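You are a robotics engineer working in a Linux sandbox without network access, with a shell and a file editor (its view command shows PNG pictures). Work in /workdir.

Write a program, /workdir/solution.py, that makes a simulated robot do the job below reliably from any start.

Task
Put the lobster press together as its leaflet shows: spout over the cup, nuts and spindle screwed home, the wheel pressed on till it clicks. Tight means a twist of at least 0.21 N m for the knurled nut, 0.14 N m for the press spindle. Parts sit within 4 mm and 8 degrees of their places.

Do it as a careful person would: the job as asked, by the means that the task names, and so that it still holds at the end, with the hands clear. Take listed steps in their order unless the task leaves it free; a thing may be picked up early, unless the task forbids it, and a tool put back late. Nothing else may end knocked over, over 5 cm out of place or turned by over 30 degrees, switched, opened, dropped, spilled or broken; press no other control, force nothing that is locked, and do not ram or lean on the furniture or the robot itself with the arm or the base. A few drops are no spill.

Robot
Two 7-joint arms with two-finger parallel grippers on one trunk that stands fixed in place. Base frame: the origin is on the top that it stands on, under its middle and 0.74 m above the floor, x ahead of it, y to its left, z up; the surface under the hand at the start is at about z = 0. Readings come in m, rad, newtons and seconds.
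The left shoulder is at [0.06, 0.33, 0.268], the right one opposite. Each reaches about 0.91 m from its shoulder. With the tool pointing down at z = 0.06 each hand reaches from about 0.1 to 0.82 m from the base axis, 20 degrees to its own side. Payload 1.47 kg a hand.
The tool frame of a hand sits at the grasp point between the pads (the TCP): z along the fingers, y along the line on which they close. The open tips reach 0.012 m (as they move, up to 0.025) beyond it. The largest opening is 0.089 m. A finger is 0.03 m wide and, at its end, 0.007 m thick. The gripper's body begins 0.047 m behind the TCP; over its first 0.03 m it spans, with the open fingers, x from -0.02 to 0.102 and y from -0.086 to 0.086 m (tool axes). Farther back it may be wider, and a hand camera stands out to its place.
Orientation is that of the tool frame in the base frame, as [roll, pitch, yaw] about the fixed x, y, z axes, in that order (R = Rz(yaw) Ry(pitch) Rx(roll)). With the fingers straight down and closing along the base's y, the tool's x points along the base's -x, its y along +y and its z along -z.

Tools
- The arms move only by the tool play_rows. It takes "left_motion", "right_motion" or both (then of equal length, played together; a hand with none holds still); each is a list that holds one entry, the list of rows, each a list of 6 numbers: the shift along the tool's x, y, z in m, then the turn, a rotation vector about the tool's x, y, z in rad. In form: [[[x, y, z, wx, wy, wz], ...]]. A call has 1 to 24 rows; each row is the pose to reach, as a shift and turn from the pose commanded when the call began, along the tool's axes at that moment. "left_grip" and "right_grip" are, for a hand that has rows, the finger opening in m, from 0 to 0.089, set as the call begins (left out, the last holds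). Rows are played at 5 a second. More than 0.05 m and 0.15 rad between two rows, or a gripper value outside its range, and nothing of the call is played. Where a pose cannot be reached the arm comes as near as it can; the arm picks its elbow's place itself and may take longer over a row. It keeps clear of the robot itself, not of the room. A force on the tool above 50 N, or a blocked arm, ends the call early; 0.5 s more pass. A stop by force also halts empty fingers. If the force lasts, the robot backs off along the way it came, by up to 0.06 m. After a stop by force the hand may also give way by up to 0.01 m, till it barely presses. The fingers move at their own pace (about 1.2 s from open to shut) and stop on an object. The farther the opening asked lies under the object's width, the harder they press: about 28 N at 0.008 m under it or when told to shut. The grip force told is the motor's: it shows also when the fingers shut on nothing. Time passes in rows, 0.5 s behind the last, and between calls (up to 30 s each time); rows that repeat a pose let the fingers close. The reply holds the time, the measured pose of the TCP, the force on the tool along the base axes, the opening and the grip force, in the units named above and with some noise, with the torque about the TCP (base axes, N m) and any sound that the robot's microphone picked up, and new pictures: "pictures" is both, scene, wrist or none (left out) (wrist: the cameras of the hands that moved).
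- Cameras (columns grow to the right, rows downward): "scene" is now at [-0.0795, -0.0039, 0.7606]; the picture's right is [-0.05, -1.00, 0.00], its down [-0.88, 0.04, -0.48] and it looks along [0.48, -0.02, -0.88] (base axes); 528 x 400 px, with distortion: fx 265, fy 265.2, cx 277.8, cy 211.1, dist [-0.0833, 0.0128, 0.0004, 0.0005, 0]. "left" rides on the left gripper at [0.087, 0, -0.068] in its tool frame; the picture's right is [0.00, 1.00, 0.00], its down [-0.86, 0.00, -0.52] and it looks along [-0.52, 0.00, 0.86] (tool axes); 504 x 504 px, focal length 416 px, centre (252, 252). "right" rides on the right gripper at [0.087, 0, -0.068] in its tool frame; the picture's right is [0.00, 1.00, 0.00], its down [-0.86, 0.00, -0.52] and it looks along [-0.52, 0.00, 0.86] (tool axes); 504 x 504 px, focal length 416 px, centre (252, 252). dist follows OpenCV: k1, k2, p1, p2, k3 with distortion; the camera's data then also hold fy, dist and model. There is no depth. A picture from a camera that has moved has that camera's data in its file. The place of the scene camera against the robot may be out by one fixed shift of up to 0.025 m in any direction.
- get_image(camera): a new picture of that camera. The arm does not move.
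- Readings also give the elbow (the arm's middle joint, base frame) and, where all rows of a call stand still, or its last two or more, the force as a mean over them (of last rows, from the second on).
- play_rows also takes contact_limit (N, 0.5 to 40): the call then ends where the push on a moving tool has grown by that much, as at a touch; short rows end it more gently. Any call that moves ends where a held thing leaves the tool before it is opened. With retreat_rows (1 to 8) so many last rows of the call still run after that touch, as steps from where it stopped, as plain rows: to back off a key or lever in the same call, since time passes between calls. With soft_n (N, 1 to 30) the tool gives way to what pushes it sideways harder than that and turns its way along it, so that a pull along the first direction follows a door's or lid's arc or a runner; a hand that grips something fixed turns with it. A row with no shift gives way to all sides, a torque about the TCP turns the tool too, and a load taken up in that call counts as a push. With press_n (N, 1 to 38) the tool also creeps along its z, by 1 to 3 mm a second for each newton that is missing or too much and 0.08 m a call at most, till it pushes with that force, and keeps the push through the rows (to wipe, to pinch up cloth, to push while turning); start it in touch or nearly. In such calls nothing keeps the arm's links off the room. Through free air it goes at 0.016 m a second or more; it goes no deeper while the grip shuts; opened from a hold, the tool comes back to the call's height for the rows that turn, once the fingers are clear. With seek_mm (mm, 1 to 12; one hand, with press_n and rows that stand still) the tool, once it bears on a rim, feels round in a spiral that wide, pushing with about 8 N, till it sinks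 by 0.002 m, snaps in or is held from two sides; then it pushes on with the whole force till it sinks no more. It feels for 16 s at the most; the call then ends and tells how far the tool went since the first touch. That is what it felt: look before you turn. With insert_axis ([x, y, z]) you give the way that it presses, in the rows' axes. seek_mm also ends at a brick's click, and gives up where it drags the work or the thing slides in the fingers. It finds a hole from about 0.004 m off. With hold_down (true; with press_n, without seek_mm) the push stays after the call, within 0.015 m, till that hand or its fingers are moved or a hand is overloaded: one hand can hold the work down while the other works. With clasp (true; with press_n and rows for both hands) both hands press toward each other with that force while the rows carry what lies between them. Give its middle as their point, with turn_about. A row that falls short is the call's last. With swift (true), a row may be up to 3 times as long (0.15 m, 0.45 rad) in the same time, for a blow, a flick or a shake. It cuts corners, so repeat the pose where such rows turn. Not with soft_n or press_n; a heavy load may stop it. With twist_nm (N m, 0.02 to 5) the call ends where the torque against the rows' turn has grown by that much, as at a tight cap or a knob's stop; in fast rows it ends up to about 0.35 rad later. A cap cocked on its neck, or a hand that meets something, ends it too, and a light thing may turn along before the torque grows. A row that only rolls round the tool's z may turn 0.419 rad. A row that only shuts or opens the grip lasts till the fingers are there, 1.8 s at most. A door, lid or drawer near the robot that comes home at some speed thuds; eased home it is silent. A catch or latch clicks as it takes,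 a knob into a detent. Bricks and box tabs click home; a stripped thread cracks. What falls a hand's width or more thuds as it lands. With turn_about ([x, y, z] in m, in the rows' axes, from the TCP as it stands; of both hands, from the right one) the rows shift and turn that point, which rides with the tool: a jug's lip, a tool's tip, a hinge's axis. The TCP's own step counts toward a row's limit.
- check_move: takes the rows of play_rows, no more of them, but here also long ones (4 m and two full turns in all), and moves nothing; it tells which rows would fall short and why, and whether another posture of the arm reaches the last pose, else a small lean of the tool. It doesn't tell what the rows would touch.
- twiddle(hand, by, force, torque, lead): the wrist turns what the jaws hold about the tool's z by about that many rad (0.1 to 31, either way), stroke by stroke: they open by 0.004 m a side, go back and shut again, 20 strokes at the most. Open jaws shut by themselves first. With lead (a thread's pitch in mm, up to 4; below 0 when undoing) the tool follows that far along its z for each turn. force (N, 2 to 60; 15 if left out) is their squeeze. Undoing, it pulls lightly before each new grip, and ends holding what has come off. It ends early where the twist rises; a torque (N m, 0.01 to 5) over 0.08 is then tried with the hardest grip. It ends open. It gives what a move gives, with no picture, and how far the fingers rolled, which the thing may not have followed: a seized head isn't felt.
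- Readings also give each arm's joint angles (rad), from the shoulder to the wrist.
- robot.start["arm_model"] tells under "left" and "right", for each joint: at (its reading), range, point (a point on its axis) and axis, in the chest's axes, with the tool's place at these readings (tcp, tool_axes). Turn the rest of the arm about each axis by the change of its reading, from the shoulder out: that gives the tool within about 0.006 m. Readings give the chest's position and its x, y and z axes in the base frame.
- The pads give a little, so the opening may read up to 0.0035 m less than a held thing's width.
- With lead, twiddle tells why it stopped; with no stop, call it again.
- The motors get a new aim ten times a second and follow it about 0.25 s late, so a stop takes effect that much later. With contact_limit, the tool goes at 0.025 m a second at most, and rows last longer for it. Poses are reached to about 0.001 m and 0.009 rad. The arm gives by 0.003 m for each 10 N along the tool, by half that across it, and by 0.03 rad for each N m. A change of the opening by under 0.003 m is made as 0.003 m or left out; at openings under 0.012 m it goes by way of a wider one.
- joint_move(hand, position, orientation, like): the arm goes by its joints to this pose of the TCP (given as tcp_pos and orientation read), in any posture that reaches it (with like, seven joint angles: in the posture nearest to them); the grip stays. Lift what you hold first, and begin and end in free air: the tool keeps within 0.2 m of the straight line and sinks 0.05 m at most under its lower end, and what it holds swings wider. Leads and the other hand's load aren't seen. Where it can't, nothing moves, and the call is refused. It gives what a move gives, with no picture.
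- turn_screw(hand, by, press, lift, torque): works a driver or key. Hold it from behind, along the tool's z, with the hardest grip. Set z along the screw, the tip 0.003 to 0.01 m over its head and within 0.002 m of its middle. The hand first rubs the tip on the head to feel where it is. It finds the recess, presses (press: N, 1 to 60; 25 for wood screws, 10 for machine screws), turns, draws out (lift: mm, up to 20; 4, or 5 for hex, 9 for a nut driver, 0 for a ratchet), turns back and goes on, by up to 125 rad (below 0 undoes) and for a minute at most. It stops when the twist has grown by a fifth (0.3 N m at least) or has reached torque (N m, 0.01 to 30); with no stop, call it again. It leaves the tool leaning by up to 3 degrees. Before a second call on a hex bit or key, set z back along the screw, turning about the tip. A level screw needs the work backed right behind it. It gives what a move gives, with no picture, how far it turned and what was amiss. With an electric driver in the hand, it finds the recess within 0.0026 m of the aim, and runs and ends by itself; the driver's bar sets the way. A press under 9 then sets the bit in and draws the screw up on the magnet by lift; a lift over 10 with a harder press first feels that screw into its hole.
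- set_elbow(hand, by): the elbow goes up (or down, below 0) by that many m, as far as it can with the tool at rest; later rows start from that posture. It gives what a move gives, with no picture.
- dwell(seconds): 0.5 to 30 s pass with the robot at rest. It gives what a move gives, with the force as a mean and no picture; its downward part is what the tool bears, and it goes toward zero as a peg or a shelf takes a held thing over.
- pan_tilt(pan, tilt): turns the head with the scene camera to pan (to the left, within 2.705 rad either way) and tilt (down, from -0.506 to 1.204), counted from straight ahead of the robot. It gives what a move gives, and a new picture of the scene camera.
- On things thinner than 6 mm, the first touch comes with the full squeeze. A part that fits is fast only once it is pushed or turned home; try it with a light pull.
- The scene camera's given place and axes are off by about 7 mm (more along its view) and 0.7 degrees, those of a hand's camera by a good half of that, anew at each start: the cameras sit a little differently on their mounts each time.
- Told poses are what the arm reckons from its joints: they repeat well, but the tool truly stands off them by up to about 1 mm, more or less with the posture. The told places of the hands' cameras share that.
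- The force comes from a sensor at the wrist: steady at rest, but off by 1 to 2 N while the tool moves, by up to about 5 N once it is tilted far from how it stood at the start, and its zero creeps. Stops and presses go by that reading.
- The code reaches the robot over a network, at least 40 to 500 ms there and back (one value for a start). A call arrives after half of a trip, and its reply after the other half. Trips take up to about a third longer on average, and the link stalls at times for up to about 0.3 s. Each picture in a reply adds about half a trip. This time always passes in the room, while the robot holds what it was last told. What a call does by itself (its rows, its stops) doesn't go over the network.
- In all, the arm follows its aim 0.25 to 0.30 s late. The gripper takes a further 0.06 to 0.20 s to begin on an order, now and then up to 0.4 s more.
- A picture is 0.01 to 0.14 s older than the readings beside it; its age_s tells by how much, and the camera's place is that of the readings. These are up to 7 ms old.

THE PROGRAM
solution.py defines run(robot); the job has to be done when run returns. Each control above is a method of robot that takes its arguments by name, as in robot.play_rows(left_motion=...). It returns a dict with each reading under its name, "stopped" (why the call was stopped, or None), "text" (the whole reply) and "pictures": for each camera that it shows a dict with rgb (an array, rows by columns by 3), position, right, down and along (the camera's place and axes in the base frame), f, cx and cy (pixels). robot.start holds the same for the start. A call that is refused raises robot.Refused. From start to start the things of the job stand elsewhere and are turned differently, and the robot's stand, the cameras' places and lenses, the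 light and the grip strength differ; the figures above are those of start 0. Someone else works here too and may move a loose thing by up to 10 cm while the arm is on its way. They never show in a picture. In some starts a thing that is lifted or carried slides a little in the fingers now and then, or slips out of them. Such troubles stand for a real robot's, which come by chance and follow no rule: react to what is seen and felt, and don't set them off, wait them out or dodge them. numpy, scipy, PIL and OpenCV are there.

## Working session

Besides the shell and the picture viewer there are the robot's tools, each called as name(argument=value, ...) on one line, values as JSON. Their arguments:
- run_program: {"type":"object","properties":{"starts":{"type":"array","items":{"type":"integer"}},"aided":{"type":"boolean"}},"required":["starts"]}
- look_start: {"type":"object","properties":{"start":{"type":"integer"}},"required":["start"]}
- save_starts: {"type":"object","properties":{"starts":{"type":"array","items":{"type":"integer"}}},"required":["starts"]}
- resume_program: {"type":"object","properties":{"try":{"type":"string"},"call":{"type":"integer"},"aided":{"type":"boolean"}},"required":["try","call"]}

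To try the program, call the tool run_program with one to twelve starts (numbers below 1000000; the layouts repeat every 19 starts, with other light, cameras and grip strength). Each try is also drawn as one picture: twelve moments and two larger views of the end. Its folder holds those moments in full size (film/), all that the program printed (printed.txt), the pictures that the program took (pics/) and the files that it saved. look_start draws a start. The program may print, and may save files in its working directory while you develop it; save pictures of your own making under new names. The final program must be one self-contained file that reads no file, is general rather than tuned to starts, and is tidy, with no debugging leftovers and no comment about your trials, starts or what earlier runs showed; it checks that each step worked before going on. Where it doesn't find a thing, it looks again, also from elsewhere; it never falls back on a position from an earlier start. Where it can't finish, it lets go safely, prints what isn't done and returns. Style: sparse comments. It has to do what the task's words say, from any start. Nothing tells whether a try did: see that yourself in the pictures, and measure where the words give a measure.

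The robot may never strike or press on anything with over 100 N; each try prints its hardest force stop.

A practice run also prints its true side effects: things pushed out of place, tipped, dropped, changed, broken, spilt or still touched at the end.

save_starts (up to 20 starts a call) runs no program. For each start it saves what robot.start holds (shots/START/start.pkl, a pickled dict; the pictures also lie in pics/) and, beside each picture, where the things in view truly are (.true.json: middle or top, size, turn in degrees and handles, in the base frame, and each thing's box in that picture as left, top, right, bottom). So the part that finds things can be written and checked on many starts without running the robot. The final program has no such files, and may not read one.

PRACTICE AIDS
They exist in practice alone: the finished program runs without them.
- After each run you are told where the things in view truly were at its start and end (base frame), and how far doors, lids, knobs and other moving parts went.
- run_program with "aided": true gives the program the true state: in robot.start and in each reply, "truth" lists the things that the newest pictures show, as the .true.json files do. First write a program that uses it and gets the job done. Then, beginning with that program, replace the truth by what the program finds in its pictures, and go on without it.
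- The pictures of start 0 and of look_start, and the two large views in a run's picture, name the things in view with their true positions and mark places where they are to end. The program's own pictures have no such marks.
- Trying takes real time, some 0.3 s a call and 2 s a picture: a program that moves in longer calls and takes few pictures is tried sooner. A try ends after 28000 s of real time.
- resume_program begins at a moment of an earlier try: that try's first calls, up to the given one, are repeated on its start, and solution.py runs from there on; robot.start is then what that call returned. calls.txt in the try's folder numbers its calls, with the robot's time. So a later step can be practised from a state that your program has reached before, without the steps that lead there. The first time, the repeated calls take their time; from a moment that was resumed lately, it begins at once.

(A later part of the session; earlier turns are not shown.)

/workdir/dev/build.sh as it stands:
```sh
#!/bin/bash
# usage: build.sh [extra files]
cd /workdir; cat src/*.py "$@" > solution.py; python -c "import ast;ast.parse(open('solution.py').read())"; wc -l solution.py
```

```bash
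cd /workdir && cat src/j_job.py
```

```text
# ---------------------------------------------------------------- the job

THREAD_PITCH, THREAD_LENGTH = 1.5, 9.3 * MM


class Step:
    """A part's place on the base (mm). It starts to engage `lead` above where it rests before it is made fast."""

    def __init__(self, shape, place, lead, yaw=0.0, torque=0.0):
        self.shape, self.lead, self.torque = shape, lead * MM, torque
        self.place = Pose(vec(*place) * MM, yaw_rot(yaw))
        self.rest = self.place.raised(THREAD_LENGTH if torque else 1.2 * MM if shape is WHEEL else 0.0)


STEPS = [Step(CUP, (-82, 0, 20), 5.5), Step(POT, (0, 0, 20), 5.5, math.pi), Step(BASKET, (0, 0, 24), 62),
         Step(RAM, (0, 0, 28), 78),
         *(Step(FOOT, (0, y, 20), 148) for y in (80, -80)),
         *(Step(COLUMN, (0, y, 38), 130) for y in (80, -80)),
         Step(BRIDGE, (0, 0, 138), 30, math.pi / 2),
         *(Step(NUT, (0, y, 156), 3, torque=0.31) for y in (80, -80)),
         Step(SPINDLE, (0, 0, 127.8), 19, torque=0.21), Step(WHEEL, (0, 0, 170.2), 14.5, math.pi / 2)]


def aligned(hand, goal):
    """The tool pose, near the present one, that puts the held part at the goal."""
    now, period = hand.pose @ hand.held.pose, hand.held.shape.period
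    R = swing(now.axis, goal.axis)
    if period:
        turn = rotvec(goal.R @ (R @ now.R).T) @ goal.axis
        R = rot(goal.axis * ((turn + period / 2) % period - period / 2)) @ R
    return Pose(goal.p, R @ now.R) @ hand.held.pose.inv()


def sits_right(found, goal, leeway=1.0):
    shift, turn = found.pose.gap_to(goal)
    return found.score > 0.45 and shift < 0.0032 * leeway and turn < 0.1 * leeway


class Job:
    def __init__(self, robot):
        self.link, self.world = Link(robot), World()
        self.hands = [Hand(name, self.link, self.world) for name in HANDS]
        self.hands[0].other, self.hands[1].other = self.hands[1], self.hands[0]
        self.eyes, self.planner = Eyes(self.link, self.world, self.hands), Planner(self.world, self.hands)
        self.lost, self.awkward, self.seated, self.done = [], [], {}, []

    def survey(self):
        for _ in range(3):
            with self.recovering("bench"):
                self.eyes.find_press()
                views = [view for hand in self.hands for view in self.eyes.calibrate(hand)]
                return self.eyes.search(self.world.base.pose.p, 0.5, {}, views)
        raise Hopeless("the bench could not be surveyed")

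    def choose(self, step):
        """A plan that takes a part to its place, or else to a handier spot."""
        world, shape = self.world, step.shape
        for doubted in (SMALL_BRASS if shape in SMALL_BRASS else (), KIT):
            if not any(t.shape is shape for t in world.loose):
                world.loose = [t for t in world.loose if t.shape not in doubted]
                self.eyes.search(world.base.pose.p, 0.6, {shape: (*shape.tips, 22, 45, 67, 112, 135)}, limit=24)
        parts, goal, best = [t for t in world.loose if t.shape is shape], world.base.pose @ step.rest, None
        parts = [t for t in parts if norm((t.pose.p - goal.p)[:2]) < 0.03] or parts
        if not parts:
            raise Hopeless(f"the {shape.name} is not in sight")
        for part in parts:
            if shape in (FOOT, COLUMN) and part.tilt > 0.7:
                part.pose = max((part.pose, flipped(part).pose), key=lambda p: len(list(self.planner.options(shape, p, part))))
        for part in parts:
            best = self.planner.plan(part, goal, step.lead, best.cost if best else DEAREST) or best
        if best is not None:
            detour = best.cost > DEAR and self.planner.staging(best.part, goal, step.lead, best.cost - 1.5)
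            return detour or best, not detour
        for part in parts:
            best = self.planner.staging(part, goal, step.lead) or self.planner.unblocking(part)
            if best is not None:
                return best, False
        self.planner.forget()
        part = parts[-1]
        if any(norm(part.middle - p) < 0.02 for p in self.awkward):
            self.shove(part)
        self.awkward.append(part.middle)
        world.loose.remove(part)
        raise Lost(shape, part.middle, "can't be grasped as it lies")

    def shove(self, part):
        hand, start, end = self.planner.shoving(part) or (None,) * 3
        if hand is not None:
            log("== shove", part.shape.name, hand.name, start.p, end.p, "#", _c[0])
            hand.other.park()
            hand.travel(start.raised(0.08), [start, end], grip=0.0)
            if not hand.sink(start.p[2], 0.005, 5):
                hand.move(end, step=0.005, contact_limit=10)
                note(hand, "shoved", end)
            hand.move(hand.pose.raised(0.08), step=0.012)

    def approach(self, plan):
        """Brings the open fingers round the part, measuring it on the way."""
        hand, part, planned = plan.hand, plan.part, plan.tool
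        hand.other.park()
        hand.travel(backed(planned, 0.11), [backed(planned, 0.03), planned], grip=plan.opening)
        for distance in (0.04, 0.012):
            if not self.eyes.confirm(part, hand.look()):
                self.world.loose.remove(part)
                raise Lost(part.shape, part.middle, "is no longer where it was")
            shift, turn = planned.gap_to(plan.tool)
            if shift > 0.012 or turn > 0.2 or self.planner.finger_room(plan.tool, plan.opening, part) < 0:
                raise Moved("lies otherwise than it seemed")
            if hand.move(backed(plan.tool, distance), step=0.012, contact_limit=6):
                raise Setback("the hand met something")
        if hand.move(plan.tool, step=0.004, contact_limit=5) and hand.pose.gap_to(plan.tool)[0] > 0.003:
            raise Setback("the fingers met something")

    def take(self, plan):
        hand, part = plan.hand, plan.part
        try:
            self.approach(plan)
            hand.grip(0.0)
            note(hand, "gripped", plan.tool)
            if abs(hand.gap - plan.grasp.width) > 0.003:
                hand.grip(plan.opening)
                raise Setback("the fingers missed it")
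        except Setback as trouble:
            if not isinstance(trouble, (Lost, Moved)):
                self.planner.failed.append((hand, plan.tool))
                part.close_views = []
            if hand.pose.gap_to(plan.tool)[0] < 0.08:
                hand.move(backed(hand.pose, 0.07), step=0.02)
            raise
        held, planned = hand.pose.inv() @ part.pose, plan.tool.inv() @ part.pose
        held.p[1] = planned.p[1]
        hand.held, hand.pinch = Thing(part.shape, held), hand.gap
        self.world.loose.remove(part)
        hand.lift()

    def bring(self, hand, goal, lead, end, opening):
        """Holds the part just above the goal; gives the tool pose that will set it there."""
        hand.travel(end.raised(lead + HOVER), way_out(end))
        self.eyes.check_hold(hand)
        end = aligned(hand, goal)
        if self.planner.finger_room(end, opening) < -0.001:
            raise Setback("has slid too far in the fingers")
        way = glide(hand.pose, end.raised(lead + 0.01)) + glide(end.raised(lead + 0.01), end)
        if len(hand.arm.follow(hand.q, way)) <= len(way):
            hand.travel(end.raised(lead + HOVER), way_out(end))
        hand.move(end.raised(lead + 0.012))
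        hand.settle(end.raised(lead + 0.004))
        return end

    def slide_on(self, hand, lead, end):
        """Lowers the held part into its place; False if it stays on the rim."""
        def above():
            return hand.pose.p[2] - end.p[2]

        rim = max(lead - 0.0035, 0.003)
        hand.sink(end.p[2] + max(lead - 0.01, -0.004), 0.002, 6)
        note(hand, "entered", end)
        if above() > rim and lead > 0.004:
            hand.seek(8, 3)
            note(hand, "sought", end)
        if above() > rim + (0.002 if lead < 0.004 else 0):
            return False
        for free_it in (lambda: hand.seek(10, 2), hand.relax) * 2 * (lead > 0.006):
            if above() > 0.008:
                hand.sink(end.p[2] + 0.005, 0.005, 9)
            if above() < 0.008:
                hand.sink(end.p[2] - 0.004, 0.002, 6)
            note(hand, "slid", end)
            if above() < 0.003:
                break
            free_it()
            note(hand, "freed", end)
        return above() < max(0.003, lead - 0.03)

    def insert(self, hand, goal, lead, end, opening):
        for _ in range(3):
            end = self.bring(hand, goal, lead, end, opening)
            if self.slide_on(hand, lead, end):
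                return
            hand.move(hand.pose.raised(end.p[2] + lead + 0.02 - hand.pose.p[2]), step=0.012)
        raise Setback("doesn't go into its place")

    def let_go(self, hand, opening):
        hand.held = None
        hand.grip(opening)
        hand.move(backed(hand.pose, 0.075), step=0.02)

    def set_down(self, hand, goal, end, opening):
        shape = hand.held.shape
        end = self.bring(hand, goal, 0.0, end, opening)
        hand.sink(end.p[2] - 0.006, 0.002, 4)
        self.let_go(hand, opening)
        self.world.loose.append(Thing(shape, goal))

    def put_aside(self, hand):
        """Sets the held part down on a free spot: as it rests well, or failing that as it hangs."""
        shape, planner = hand.held.shape, self.planner
        grasp = Grasp(0.0, hand.held.pose.inv(), hand.pinch, spins_of(shape))
        hand.other.park()
        for goal in itertools.chain(*planner.rests(hand, shape)):
            leave = planner.easiest(hand, planner.stances(shape, goal, grasp), hand.pose, hand.other.body(), lead=0.0)[1]
            if leave is not None:
                return self.set_down(hand, goal, grasp.on(goal, leave[0]), leave[1])
        self.lay_down(hand)

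    def lay_down(self, hand):
        shape, opening = hand.held.shape, hand.pinch + 0.014
        for spot, yaw in itertools.product(self.planner.free_spots(hand, shape), (0, 1.5, -1.5, 3)):
            end = Pose(spot, tool_down(hand.pose.yaw + math.pi + yaw))
            end = end.raised(spot[2] - hand.outline().at(end).lowest()[0])
            if any(hand.arrivals([end.raised(0.06), end])):
                hand.travel(end.raised(0.06), [end])
                hand.sink(end.p[2] - 0.01, 0.003, 4)
                self.let_go(hand, opening)
                self.lost.append(Lost(shape, spot, "was laid down"))
                return
        raise Setback("can't be put down")

    def shift(self, plan):
        self.take(plan)
        self.set_down(plan.hand, plan.goal, plan.grasp.on(plan.goal, plan.end_spin), plan.release)

    def boxed_in(self):
        """The parts that the hands will hardly get at once the parts before them are on the press."""
        for i, step in enumerate(STEPS):
            placed = [Thing(s.shape, self.world.base.pose @ s.place) for s in STEPS[:i]]
            loose = [t for t in self.world.loose if any(t.shape is s.shape for s in STEPS[i:])]
            for part in loose:
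                near = part.shape is step.shape and placed and self.world.base.distance(part.middle[None])[0] < 0.16
                if near and not any(self.planner.imagining(loose, placed).options(part.shape, part.pose, part, 1.1)):
                    yield part

    def make_room(self):
        for _ in range(6):
            with self.recovering("part beside the press"):
                self.tidy_up()
                plans = (self.planner.staging(part) or self.planner.unblocking(part) for part in self.boxed_in())
                plan = next(filter(None, plans), None)
                if plan is None:
                    return
                log("== early", plan.part.shape.name, plan.hand.name, plan.cost, plan.goal.p, "#", _c[0]); snap(self)
                self.shift(plan)

    def put(self, step):
        plan, direct = self.choose(step)
        hand = plan.hand
        log("==", step.shape.name, hand.name, "cost", plan.cost, "lean", angle(plan.grasp.tool.axis, -UP), direct, "#", _c[0]); snap(self)
        if not direct:
            self.shift(plan)
            raise Moved(f"the {plan.part.shape.name} had to be set down elsewhere first")
        self.take(plan)
        goal = hand.site @ step.rest
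        end = plan.grasp.on(goal, plan.end_spin)
        try:
            self.insert(hand, goal, step.lead, end, plan.release)
        except Lost as lost:
            if norm((lost.near - goal.p)[:2]) > 0.015:
                raise
        except Setback:
            self.planner.failed.append((hand, end))
            raise
        self.let_go(hand, plan.release)
        self.accept(hand, step)

    def accept(self, hand, step):
        found, goal = self.eyes.inspect(hand, step.shape, step.rest), hand.site @ step.rest
        if found.score < 0.45:
            raise Lost(step.shape, goal.p, "doesn't show in its place")
        if not sits_right(found, goal):
            self.world.loose.append(found)
            raise Moved("doesn't sit right")
        self.seated[step] = Thing(step.shape, self.world.base.pose @ step.rest)
        self.world.placed.append(self.seated[step])

    def reach_over(self, part, tool_in_part, opening):
        """Brings a hand, pointing straight down, to a part that is on the press."""
        grasp = Grasp(0.0, tool_in_part, opening, np.arange(24) * math.tau / 24)
        stances = [(0.0, grasp.on(part.pose, spin), spin, opening) for spin in grasp.spins]
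        rated = [(*self.planner.easiest(h, stances, h.pose, h.other.parked_body()), h) for h in self.hands]
        _, stance, hand = min(rated, key=lambda r: r[0] + 0.6 * r[2].parked)
        if stance is None:
            raise Setback("is out of reach")
        tool = grasp.on(hand.site @ self.world.base.pose.inv() @ part.pose, stance[0])
        self.planner.failed.append((hand, tool))
        hand.other.park()
        hand.travel(tool.raised(0.04), [tool], grip=opening)
        hand.settle(tool.raised(0.018))
        return hand, tool

    def screw_home(self, step):
        part = self.seated[step]
        point, width, past = SCREW_HOLDS[step.shape]
        grip = Pose(vec(*point) * MM + UP * (tip_depth(width * MM) - past * MM), DOWN)
        hand, tool = self.reach_over(part, grip, (width + 14) * MM)
        home, stops = (hand.site @ step.place @ grip).p, []
        hand.sink(home[2] + 0.004, 0.004, 6)
        for height in (0.004, 0.004, *[0.0012] * 5):
            hand.settle(Pose(home + height * UP, swing(hand.pose.axis, -UP) @ hand.pose.R))
            stops.append(hand.act("twiddle", hand=hand.name, by=15.0, lead=THREAD_PITCH, torque=step.torque) or "")
            note(hand, "twiddle", Pose(home, tool.R))
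            tight, missed = ["torque" in stop for stop in stops[-2:]] == [True, True], "nothing" in stops[-1]
            if tight or missed:
                break
        hand.move(hand.pose.raised(0.06), step=0.02, grip=0.07)
        found = self.eyes.inspect(hand, step.shape, step.place)
        if missed and found.score < 0.45:
            self.world.placed.remove(self.seated.pop(step))
            raise Lost(step.shape, home, "has come off")
        if not tight or found.pose.gap_to(hand.site @ step.place)[0] > 0.003:
            raise Setback("isn't screwed home")
        part.pose = self.world.base.pose @ step.place

    def press_home(self, step):
        """Pushes on the hub with the shut fingers until it clicks."""
        part, quiet = self.seated[step], self.seated[step].quiet
        hand, tool = self.reach_over(part, Pose(UP * (0.027 + tip_depth(0)), DOWN), 0.0)
        hand.sink(tool.p[2] - 0.005, 0.002, 4)
        for force in (20, 30, 38):
            if not any(word in " ".join(self.link.sounds[quiet:]) for word in ("snap", "click")):
                hand.play([hand.pose] * 10, press_n=force)
                note(hand, f"press {force}", tool)
        hand.move(hand.pose.raised(0.06), step=0.02)
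        if not any(word in " ".join(self.link.sounds[quiet:]) for word in ("snap", "click")):
            raise Setback("hasn't clicked")

    def tidy_up(self):
        """Puts down what a hand still holds and looks for what went astray."""
        for hand in self.hands:
            if hand.held is not None:
                self.put_aside(hand)
        while self.lost:
            lost = self.lost.pop()
            self.eyes.search(lost.near, 0.12, {lost.shape: lost.shape.tips}, limit=12)

    @contextmanager
    def recovering(self, name):
        try:
            yield
        except (Setback, ValueError, IndexError) as trouble:
            if isinstance(trouble, Lost):
                name = trouble.shape.name
                self.lost.append(trouble)
            print(f"The {name}: {trouble}.")

    def carry_out(self, step):
        self.planner.forget()
        for _ in range(14):
            with self.recovering(step.shape.name):
                self.tidy_up()
                quiet = len(self.link.sounds)
                if step not in self.seated:
                    self.put(step)
                    self.seated[step].quiet = quiet
                if step.torque:
                    self.screw_home(step)
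                elif step.shape is WHEEL:
                    self.press_home(step)
                self.done.append(step)
                return
        raise Hopeless(f"the {step.shape.name} could not be put in place")

    def review(self):
        """A last look at the two parts that nothing holds in place."""
        hand = min(self.hands, key=lambda h: h.parked)
        for step in STEPS[1::-1]:
            if not sits_right(self.eyes.inspect(hand, step.shape, step.place), hand.site @ step.place, 1.25):
                self.done.remove(step)

    def withdraw(self):
        """Leaves both hands empty and clear of the press."""
        for hand in self.hands:
            with self.recovering("last part"):
                if hand.held is not None:
                    self.put_aside(hand)
            with self.recovering("last part"):
                if hand.held is not None:
                    hand.sink(0.0, 0.005, 4)
                    self.let_go(hand, hand.pinch + 0.014)
            with self.recovering(f"{hand.name} arm"):
                if self.world.base is not None:
                    hand.park()


def run(robot):
    job = Job(robot)
    try:
        job.survey()
        job.make_room()
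        for step in STEPS:
            job.carry_out(step)
        with job.recovering("press"):
            job.review()
    except Hopeless as trouble:
        print(f"Giving up: {trouble}.")
    finally:
        job.withdraw()
    left = [step.shape.name for step in STEPS if step not in job.done]
    print("Not done: " + ", ".join(left) + "." if left else "The press is put together.")
```

```bash
cd /workdir && dev/build.sh dev/hooks.py && cat src/f_hand.py
```

```text
2437 solution.py


# ---------------------------------------------------------------- moving a hand

WIDE = 0.089
CRUISE = 0.125


class Hopeless(Exception):
    """The job can't be finished."""


class Setback(Exception):
    """A step didn't work out and may be tried afresh."""


class Refusal(Setback):
    """The robot wouldn't carry out a call."""


class Moved(Setback):
    """A part lies otherwise than was planned for."""


class Lost(Setback):
    """A part is no longer where it was."""

    def __init__(self, shape, near, reason):
        super().__init__(reason)
        self.shape, self.near = shape, near


def glide(a, b, step=0.036):
    """Rows from pose a to pose b, easing in and out."""
    shift, turn = a.gap_to(b)
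    count = math.ceil(max(shift / step, turn / 0.135) + 1e-6)
    pace = np.r_[0.35, 0.7, np.ones(count - 2), 0.65, 0.3] if count > 1 else np.array([0.65, 0.35])
    return [a.toward(b, s) for s in np.cumsum(pace) / pace.sum()]


def backed(tool, distance):
    """The tool drawn back: along its fingers for the first bit, then upward."""
    first = min(distance, 0.03)
    return tool.shifted(-first * tool.axis + (distance - first) * UP)


def way_out(tool):
    return [tool, backed(tool, 0.03), backed(tool, 0.075)]


def waywardness(path):
    """The cost of a path on which the arm may swing its elbow out, as it does when folded up with the wrist straight."""
    folded = path[:, 3] - 2.8 - 0.17 * np.abs(path[:, 5])
    return 20 * max(folded.max(), 0) + 4 * max(np.ptp(path[:, 2]) - 0.4, 0)


class Router:
    """Finds a way for one arm in joint space. Close to a tight start or goal it makes do with less room."""
    LEVERS = vec(0.55, 0.6, 0.45, 0.5, 0.25, 0.28, 0.12)
    RANDOM = np.random.default_rng(0)

    def __init__(self, hand, spare):
        self.hand, self.arm, self.world, self.spare = hand, hand.arm, hand.world, spare
        self.outline, self.other, self.poise = hand.outline(), hand.other.body(), 0.1

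    def margins(self, postures):
        """What each posture has to spare: at the links, round the hand, under it, beside the open pot and in tilt."""
        p, R = self.arm.tools(postures)
        balls = self.outline.on(p, R)
        aside = norm((p - self.world.base.pose.p)[:, :2]) - (0.07 if self.hand.held and self.world.placed else 0.0)
        return np.c_[self.hand.elbow_room(postures, self.other) - 0.012 - self.spare, self.world.clearance(balls) - 0.022,
                     balls.lowest() - CRUISE - 5 * self.spare, aside, -self.poise * (R[:, 2, 2] + 0.65)]

    def stem(self, q, cost):
        """(cost, rise, posture) for a few postures straight above q."""
        pose = self.arm.tool(q)
        path = self.arm.follow(q, [pose.raised(0.02 * i) for i in range(1, 14)])
        margins = self.margins(path)
        clear = (margins[:, :2] >= np.minimum(margins[0, :2] - 0.002, (-0.008 - self.spare, -0.019))).all(1)
        count = np.argmin(np.r_[clear, False])
        costs = cost + 0.02 * np.arange(count) + 0.2 * (np.arange(count) > 0) - 25 * np.minimum(margins[:count], 0).sum(1)
        picks = {min(costs.argmin() + more, count - 1) for more in (0, 3, 7, 11)}
        return [(costs[i], 0.02 * i, path[i]) for i in sorted(picks)]

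    def advance(self, a, b):
        """The farthest posture on the line from a to b that the arm gets to."""
        count = 3 + int(norm((b - a) * self.LEVERS) / 0.018)
        line = a + (0.5 - 0.5 * np.cos(np.linspace(0, math.pi, count)))[:, None] * (b - a)
        for first in range(1, count, 16):
            some = line[first:first + 16]
            away = self.arm.tools(some)[0][:, None] - self.places
            turned, level = norm((some[:, None] - self.ends) * self.LEVERS), norm(away[..., :2])
            rising = np.stack([0.04 * turned, 0.08 * turned, 0.25 * level, 0.5 * level, 0.04 * turned], -1)
            good = (self.margins(some) >= np.minimum((self.allowed + rising).min(1), 0)).all(1)
            if not good.all():
                return line[first + good.argmin() - 1]
        return b

    def grow(self, tree, target):
        branch = tree[np.argmin(norm((np.array([b[-1] for b in tree]) - target) * self.LEVERS))]
        reached = self.advance(branch[-1], target)
        if reached is target or norm((reached - branch[-1]) * self.LEVERS) > 0.015:
            tree.append([*branch, reached])
            return tree[-1]
        return None

    def explore(self, starts, goals):
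        """Grows trees of ways from both ends until they meet."""
        trees, random = ([[q] for q in starts], [[q] for q in goals]), self.RANDOM
        for i in range(400):
            tree, opposite = trees[i % 2], trees[1 - i % 2]
            a, b = (t[random.integers(len(t))][-1] for t in (tree, opposite))
            target = a + random.uniform() ** 2 * (b - a) + random.normal(0, random.uniform(0.03, 0.25), 7) / self.LEVERS
            branch = self.grow(tree, np.clip(target, self.arm.limits[:, 0] + 0.08, self.arm.limits[:, 1] - 0.08))
            meeting = branch and self.grow(opposite, branch[-1])
            if meeting and meeting[-1] is branch[-1]:
                return self.shorten((branch + meeting[-2::-1])[::-1 if i % 2 else 1])
        return None

    def shorten(self, way):
        for _ in range(3):
            dense = [q for a, b in zip(way, way[1:]) for q in (a, (2 * a + b) / 3, (a + 2 * b) / 3)] + way[-1:]
            way, i = dense[:1], 0
            while i < len(dense) - 1:
                i = next((k for k in range(len(dense) - 1, i + 1, -1) if self.advance(dense[i], dense[k]) is dense[k]), i + 1)
                way.append(dense[i])
            way.reverse()
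        return way[::-1]

    def find(self, arrivals, rising):
        """How far to rise first, and the postures that then lead to a place above one of the arrivals."""
        starts = self.stem(self.hand.q, 0.0) if rising else [(0.0, 0.0, self.hand.q)]
        goals = [end for cost, q in arrivals for end in self.stem(q, 0.4 * cost)]
        pairs = sorted(itertools.product(starts, goals), key=lambda p: p[0][0] + p[1][0] + norm((p[0][2] - p[1][2]) * self.LEVERS))
        self.ends = np.array([end[2] for end in starts + goals])
        for self.poise in (0.1, 0.0):
            self.places, self.allowed = self.arm.tools(self.ends)[0], self.margins(self.ends) - 0.002
            for (_, rise, a), (_, _, b) in pairs[:24]:
                if self.advance(a, b) is b:
                    return rise, [b]
            way = self.explore([end[2] for end in starts], [end[2] for end in goals])
            if way is not None:
                return next(rise for _, rise, q in starts if q is way[0]), way[1:]
        self.hand.dead_ends += [q for _, q in arrivals]
        raise Setback("there is no clear way for the arm")


class Hand:
    def __init__(self, name, link, world):
        self.name, self.link, self.world = name, link, world
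        self.arm = Arm(link.state["arm_model"][name], np.array(link.state["chest position"]))
        self.mount = self.pose.inv() @ told_pose(link.state["pictures"][name])
        self.held = self.other = self.site = self.lens = None
        self.parked, self.pinch, self.dead_ends = False, 0.0, []

    def reading(self, key):
        return np.array(self.link.state[f"{self.name}_{key}"], float)

    @property
    def pose(self):
        return Pose(self.reading("tcp_pos"), Rotation.from_euler("xyz", self.reading("orientation")).as_matrix())

    @property
    def q(self):
        return self.reading("joint angles")

    @property
    def gap(self):
        return float(self.reading("finger_gap"))

    def body(self, q=None):
        q = self.q if q is None else q
        links = Balls(self.arm.balls(q[None]), self.arm.radii)
        return links + gripper_balls(WIDE, fingers=False).at(self.arm.tool(q))

    def trunk(self):
        return Balls(self.arm.balls(self.q[None])[:, TRUNK_BALLS], self.arm.radii[TRUNK_BALLS])

    def outline(self, gap=None, fingers=True):
        balls = gripper_balls(self.gap if gap is None else gap, fingers)
        if self.held is None:
            return balls
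        dots = self.held.dots[::1 if fingers else 5]
        return balls + Balls(dots, np.zeros(len(dots)))

    def act(self, control, **arguments):
        """Moves the hand; gives the reason if the robot stopped early."""
        self.parked = False
        stopped = self.link.call(control, **arguments).get("stopped")
        if self.held is not None and (self.gap < self.pinch - 0.004 or "left the tool" in (stopped or "")):
            held, self.held = self.held, None
            raise Lost(held.shape, self.pose(held.middle), "slipped out of the fingers")
        return stopped

    def play(self, poses, grip=None, **options):
        if grip is not None:
            options[f"{self.name}_grip"] = float(min(grip, WIDE))
        for i in range(0, len(poses), 24):
            back = self.pose.inv()
            rows = [[float(x) for x in (*d.p, *rotvec(d.R))] for d in (back @ pose for pose in poses[i:i + 24])]
            stopped = self.act("play_rows", **{f"{self.name}_motion": [rows]}, **options)
            if stopped:
                return stopped
        return None

    def move(self, goal, step=0.03, **options):
        stopped = self.play(glide(self.pose, goal, step), **options)
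        return stopped or ("the arm fell short" if self.pose.gap_to(goal)[0] > 0.008 else None)

    def settle(self, goal):
        """Moves to the goal and takes out what is left of the error."""
        for _ in range(3):
            self.move(goal)
            shift, turn = self.pose.gap_to(goal)
            if shift < 0.0006 and turn < 0.006:
                break

    def sink(self, height, step, limit):
        """Goes straight down to a height, or until something pushes back."""
        start = self.pose
        count = max(2, math.ceil((start.p[2] - height) / step))
        return self.play([start.raised((height - start.p[2]) * (i + 1) / count) for i in range(count)], contact_limit=limit)

    def seek(self, force, width):
        return self.play([self.pose] * 4, press_n=force, seek_mm=width, insert_axis=(-UP @ self.pose.R).tolist())

    def lift(self):
        """Takes a load straight up till it is free, or back along the fingers where something overhangs."""
        def room(pose):
            path = self.arm.follow(self.q, [pose])
            return min(self.world.clearance(self.outline().at(pose))[0], self.elbow_room(path)[-1], 0.004 * len(path) - 0.004)

        for pose in sorted((self.pose.raised(0.04), backed(self.pose, 0.04)), key=lambda p: -room(p)):
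            if not self.move(pose, step=0.012):
                break
        for _ in range(4):
            if self.world.base.distance(self.pose(self.held.dots)).min() < 0.004:
                self.move(self.pose.raised(0.04), step=0.012)

    def relax(self):
        """Gives way to the sideways force on the tool."""
        self.link.call("dwell", seconds=0.5)
        push = self.reading("contact_force") * [1, 1, 0]
        self.move(self.pose.shifted(np.clip(0.00015 * push, -0.002, 0.002) + 0.001 * UP))

    def grip(self, gap):
        self.play([self.pose], grip=gap)

    def look(self):
        picture = self.link.call("get_image", camera=self.name)["pictures"][self.name]
        view = View(picture, self.pose @ self.mount)
        view.mount_on(self.pose, self.mount, self.gap)
        view.robot = self.other.body() + self.trunk()
        return view

    def elbow_room(self, postures, other=None):
        """The least clearance in each posture: of the links from the room, and of links and hand from the robot."""
        centres, radii, world = self.arm.balls(postures), self.arm.radii, self.world
        links = Balls(centres[:, TRUNK_BALLS.stop:], radii[TRUNK_BALLS.stop:])
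        hand = self.outline(0.06, fingers=False).on(*self.arm.tools(postures))
        limb, end = links + hand, Balls(centres[:, WRIST_BALLS], radii[WRIST_BALLS]) + hand
        own = norm(end.centres[:, :, None] - centres[:, None, :13]) - radii[:13] - end.radii[:, None]
        return np.min([world.clearance(links), links.lowest() - 0.02, own.min((1, 2)) - 0.018,
                       (world.walls(centres[:, 4:9] + UP) - radii[4:9]).min(1) + 0.005 - 0.5 * world.doubt,
                       ((other or self.other.body()).distance(limb.centres) - limb.radii).min(1) - 0.025], 0)

    def postures_for(self, pose, other=None):
        """(cost, posture) for the postures that reach the pose, the roomy and relaxed ones first."""
        postures = self.arm.postures(pose)
        if not len(postures):
            return []
        room, slack = self.elbow_room(postures, other), self.arm.slack(postures)
        cost = 0.3 * np.abs(postures[:, 2]) + 40 * (0.04 - room) + 3 * np.maximum(0.45 - slack, 0)
        cost += sum(1.5 * (norm(((postures - q) * Router.LEVERS)[:, :4]) < 0.4) for q in self.dead_ends)
        return [(cost[i], postures[i]) for i in np.argsort(cost) if room[i] > 0 and slack[i] > 0.05]

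    def arrivals(self, way, other=None, limit=math.inf, spare=0.0):
        """(cost, posture) for a few postures at the way's first pose from which the hand can go on to its last."""
        back, swings = [pose for a, b in zip(way[::-1], way[-2::-1]) for pose in glide(a, b, 0.05)], []
        for cost, q in self.postures_for(way[-1], other):
            if cost < limit and all(abs(q[2] - swing) > 0.3 for swing in swings):
                path = self.arm.follow(q, back)
                if len(path) > len(back) and min(self.elbow_room(path, other).min(), self.arm.slack(path).min() / 15) > spare:
                    swings.append(q[2])
                    yield cost + waywardness(path), path[-1]

    def strain(self, way, other, limit):
        return next(self.arrivals(way, other, limit, 0.006), (math.inf,))[0]

    def swing_to(self, q):
        """A move by the joints, in pieces that the robot accepts and that stay near the straight line."""
        line, pose = np.linspace(self.q, q, 9), self.arm.tool(q)
        p = self.arm.tools(line)[0]
        if norm(p - np.linspace(p[0], p[-1], 9)).max() > 0.14 or min(p[0, 2], p[-1, 2]) - p[:, 2].min() > 0.03:
            return self.swing_to(line[4]) or self.swing_to(q)
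        try:
            stopped = self.act("joint_move", hand=self.name, position=pose.p.tolist(), like=q.tolist(),
                               orientation=Rotation.from_matrix(pose.R).as_euler("xyz").tolist())
        except Refusal:
            if np.abs(q - line[0]).max() > 0.25:
                return self.swing_to(line[4]) or self.swing_to(q)
            stopped = self.move(pose)
        if stopped:
            back = line[0] - self.q
            self.move(self.arm.tool(self.q + back * min(1, 0.05 / (norm(back * Router.LEVERS) + 1e-6))), step=0.012)
            return stopped
        astray = norm(np.diff(self.arm.balls(np.array([q, self.q])), axis=0)).max() > 0.05
        return "the arm took another posture" if astray else None

    def go(self, arrivals):
        """Takes the arm to one of the arrivals or a little above it; after any trouble by a wider way."""
        trouble, rising = "it is out of reach", True
        for spare in (0.0, 0.01, 0.02) if arrivals else ():
            rise, way = Router(self, spare).find(arrivals, rising)
            trouble = rise and self.move(self.pose.raised(rise), step=0.036)
            rising = not trouble
            for q in way:
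                if not trouble and np.abs(q - self.q).max() > 0.01:
                    trouble = self.swing_to(q)
            if not trouble:
                return
        raise Setback(trouble)

    def travel(self, goal, onward=(), grip=None):
        self.go(list(itertools.islice(self.arrivals([goal, *onward]), 3)))
        if grip is not None and abs(grip - self.gap) > 0.0008:
            if abs(grip - self.gap) < 0.0035:
                self.grip(grip - 0.01)
            self.grip(grip)
        trouble = self.move(goal)
        if trouble:
            raise Setback(trouble)

    def parking(self):
        """(cost, posture) for postures out of the other arm's way."""
        y, side, foot = self.world.base.pose.p[1], self.arm.side, self.arm.foot
        for (out, reach), yaw in itertools.product(((0.42, 0.42), (0.42, 0.34), (0.33, 0.38), (0.27, 0.32)), (1.6, -1.6)):
            aside = max(y + SIDE_WALL + 0.19, side * max(side * y + out, out))
            ahead = math.sqrt(max(reach ** 2 - (aside - foot[1]) ** 2, 0.2 ** 2))
            pose = Pose((foot[0] + ahead, aside, 0.41), tool_down(side * yaw))
            if self.world.clearance(self.outline().at(pose))[0] > 0.02:
                yield from self.postures_for(pose, self.other.trunk())[:1]

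    def parked_body(self):
        return self.body() if self.parked else self.body(next(self.parking(), (0, None))[1])

    def park(self):
        if not self.parked:
            self.go(list(itertools.islice(self.parking(), 2)))
            self.parked = True


class Link:
    """The robot's controls, with the newest of every reading."""

    def __init__(self, robot):
        self.robot, self.state, self.sounds = robot, dict(robot.start), []

    def call(self, control, **arguments):
        try:
            reply = getattr(self.robot, control)(**arguments)
        except self.robot.Refused as refusal:
            raise Refusal(f"{control} was refused ({refusal})") from refusal
        self.state.update(reply)
        self.sounds.append(str(reply.get("heard", "")))
        return reply
```

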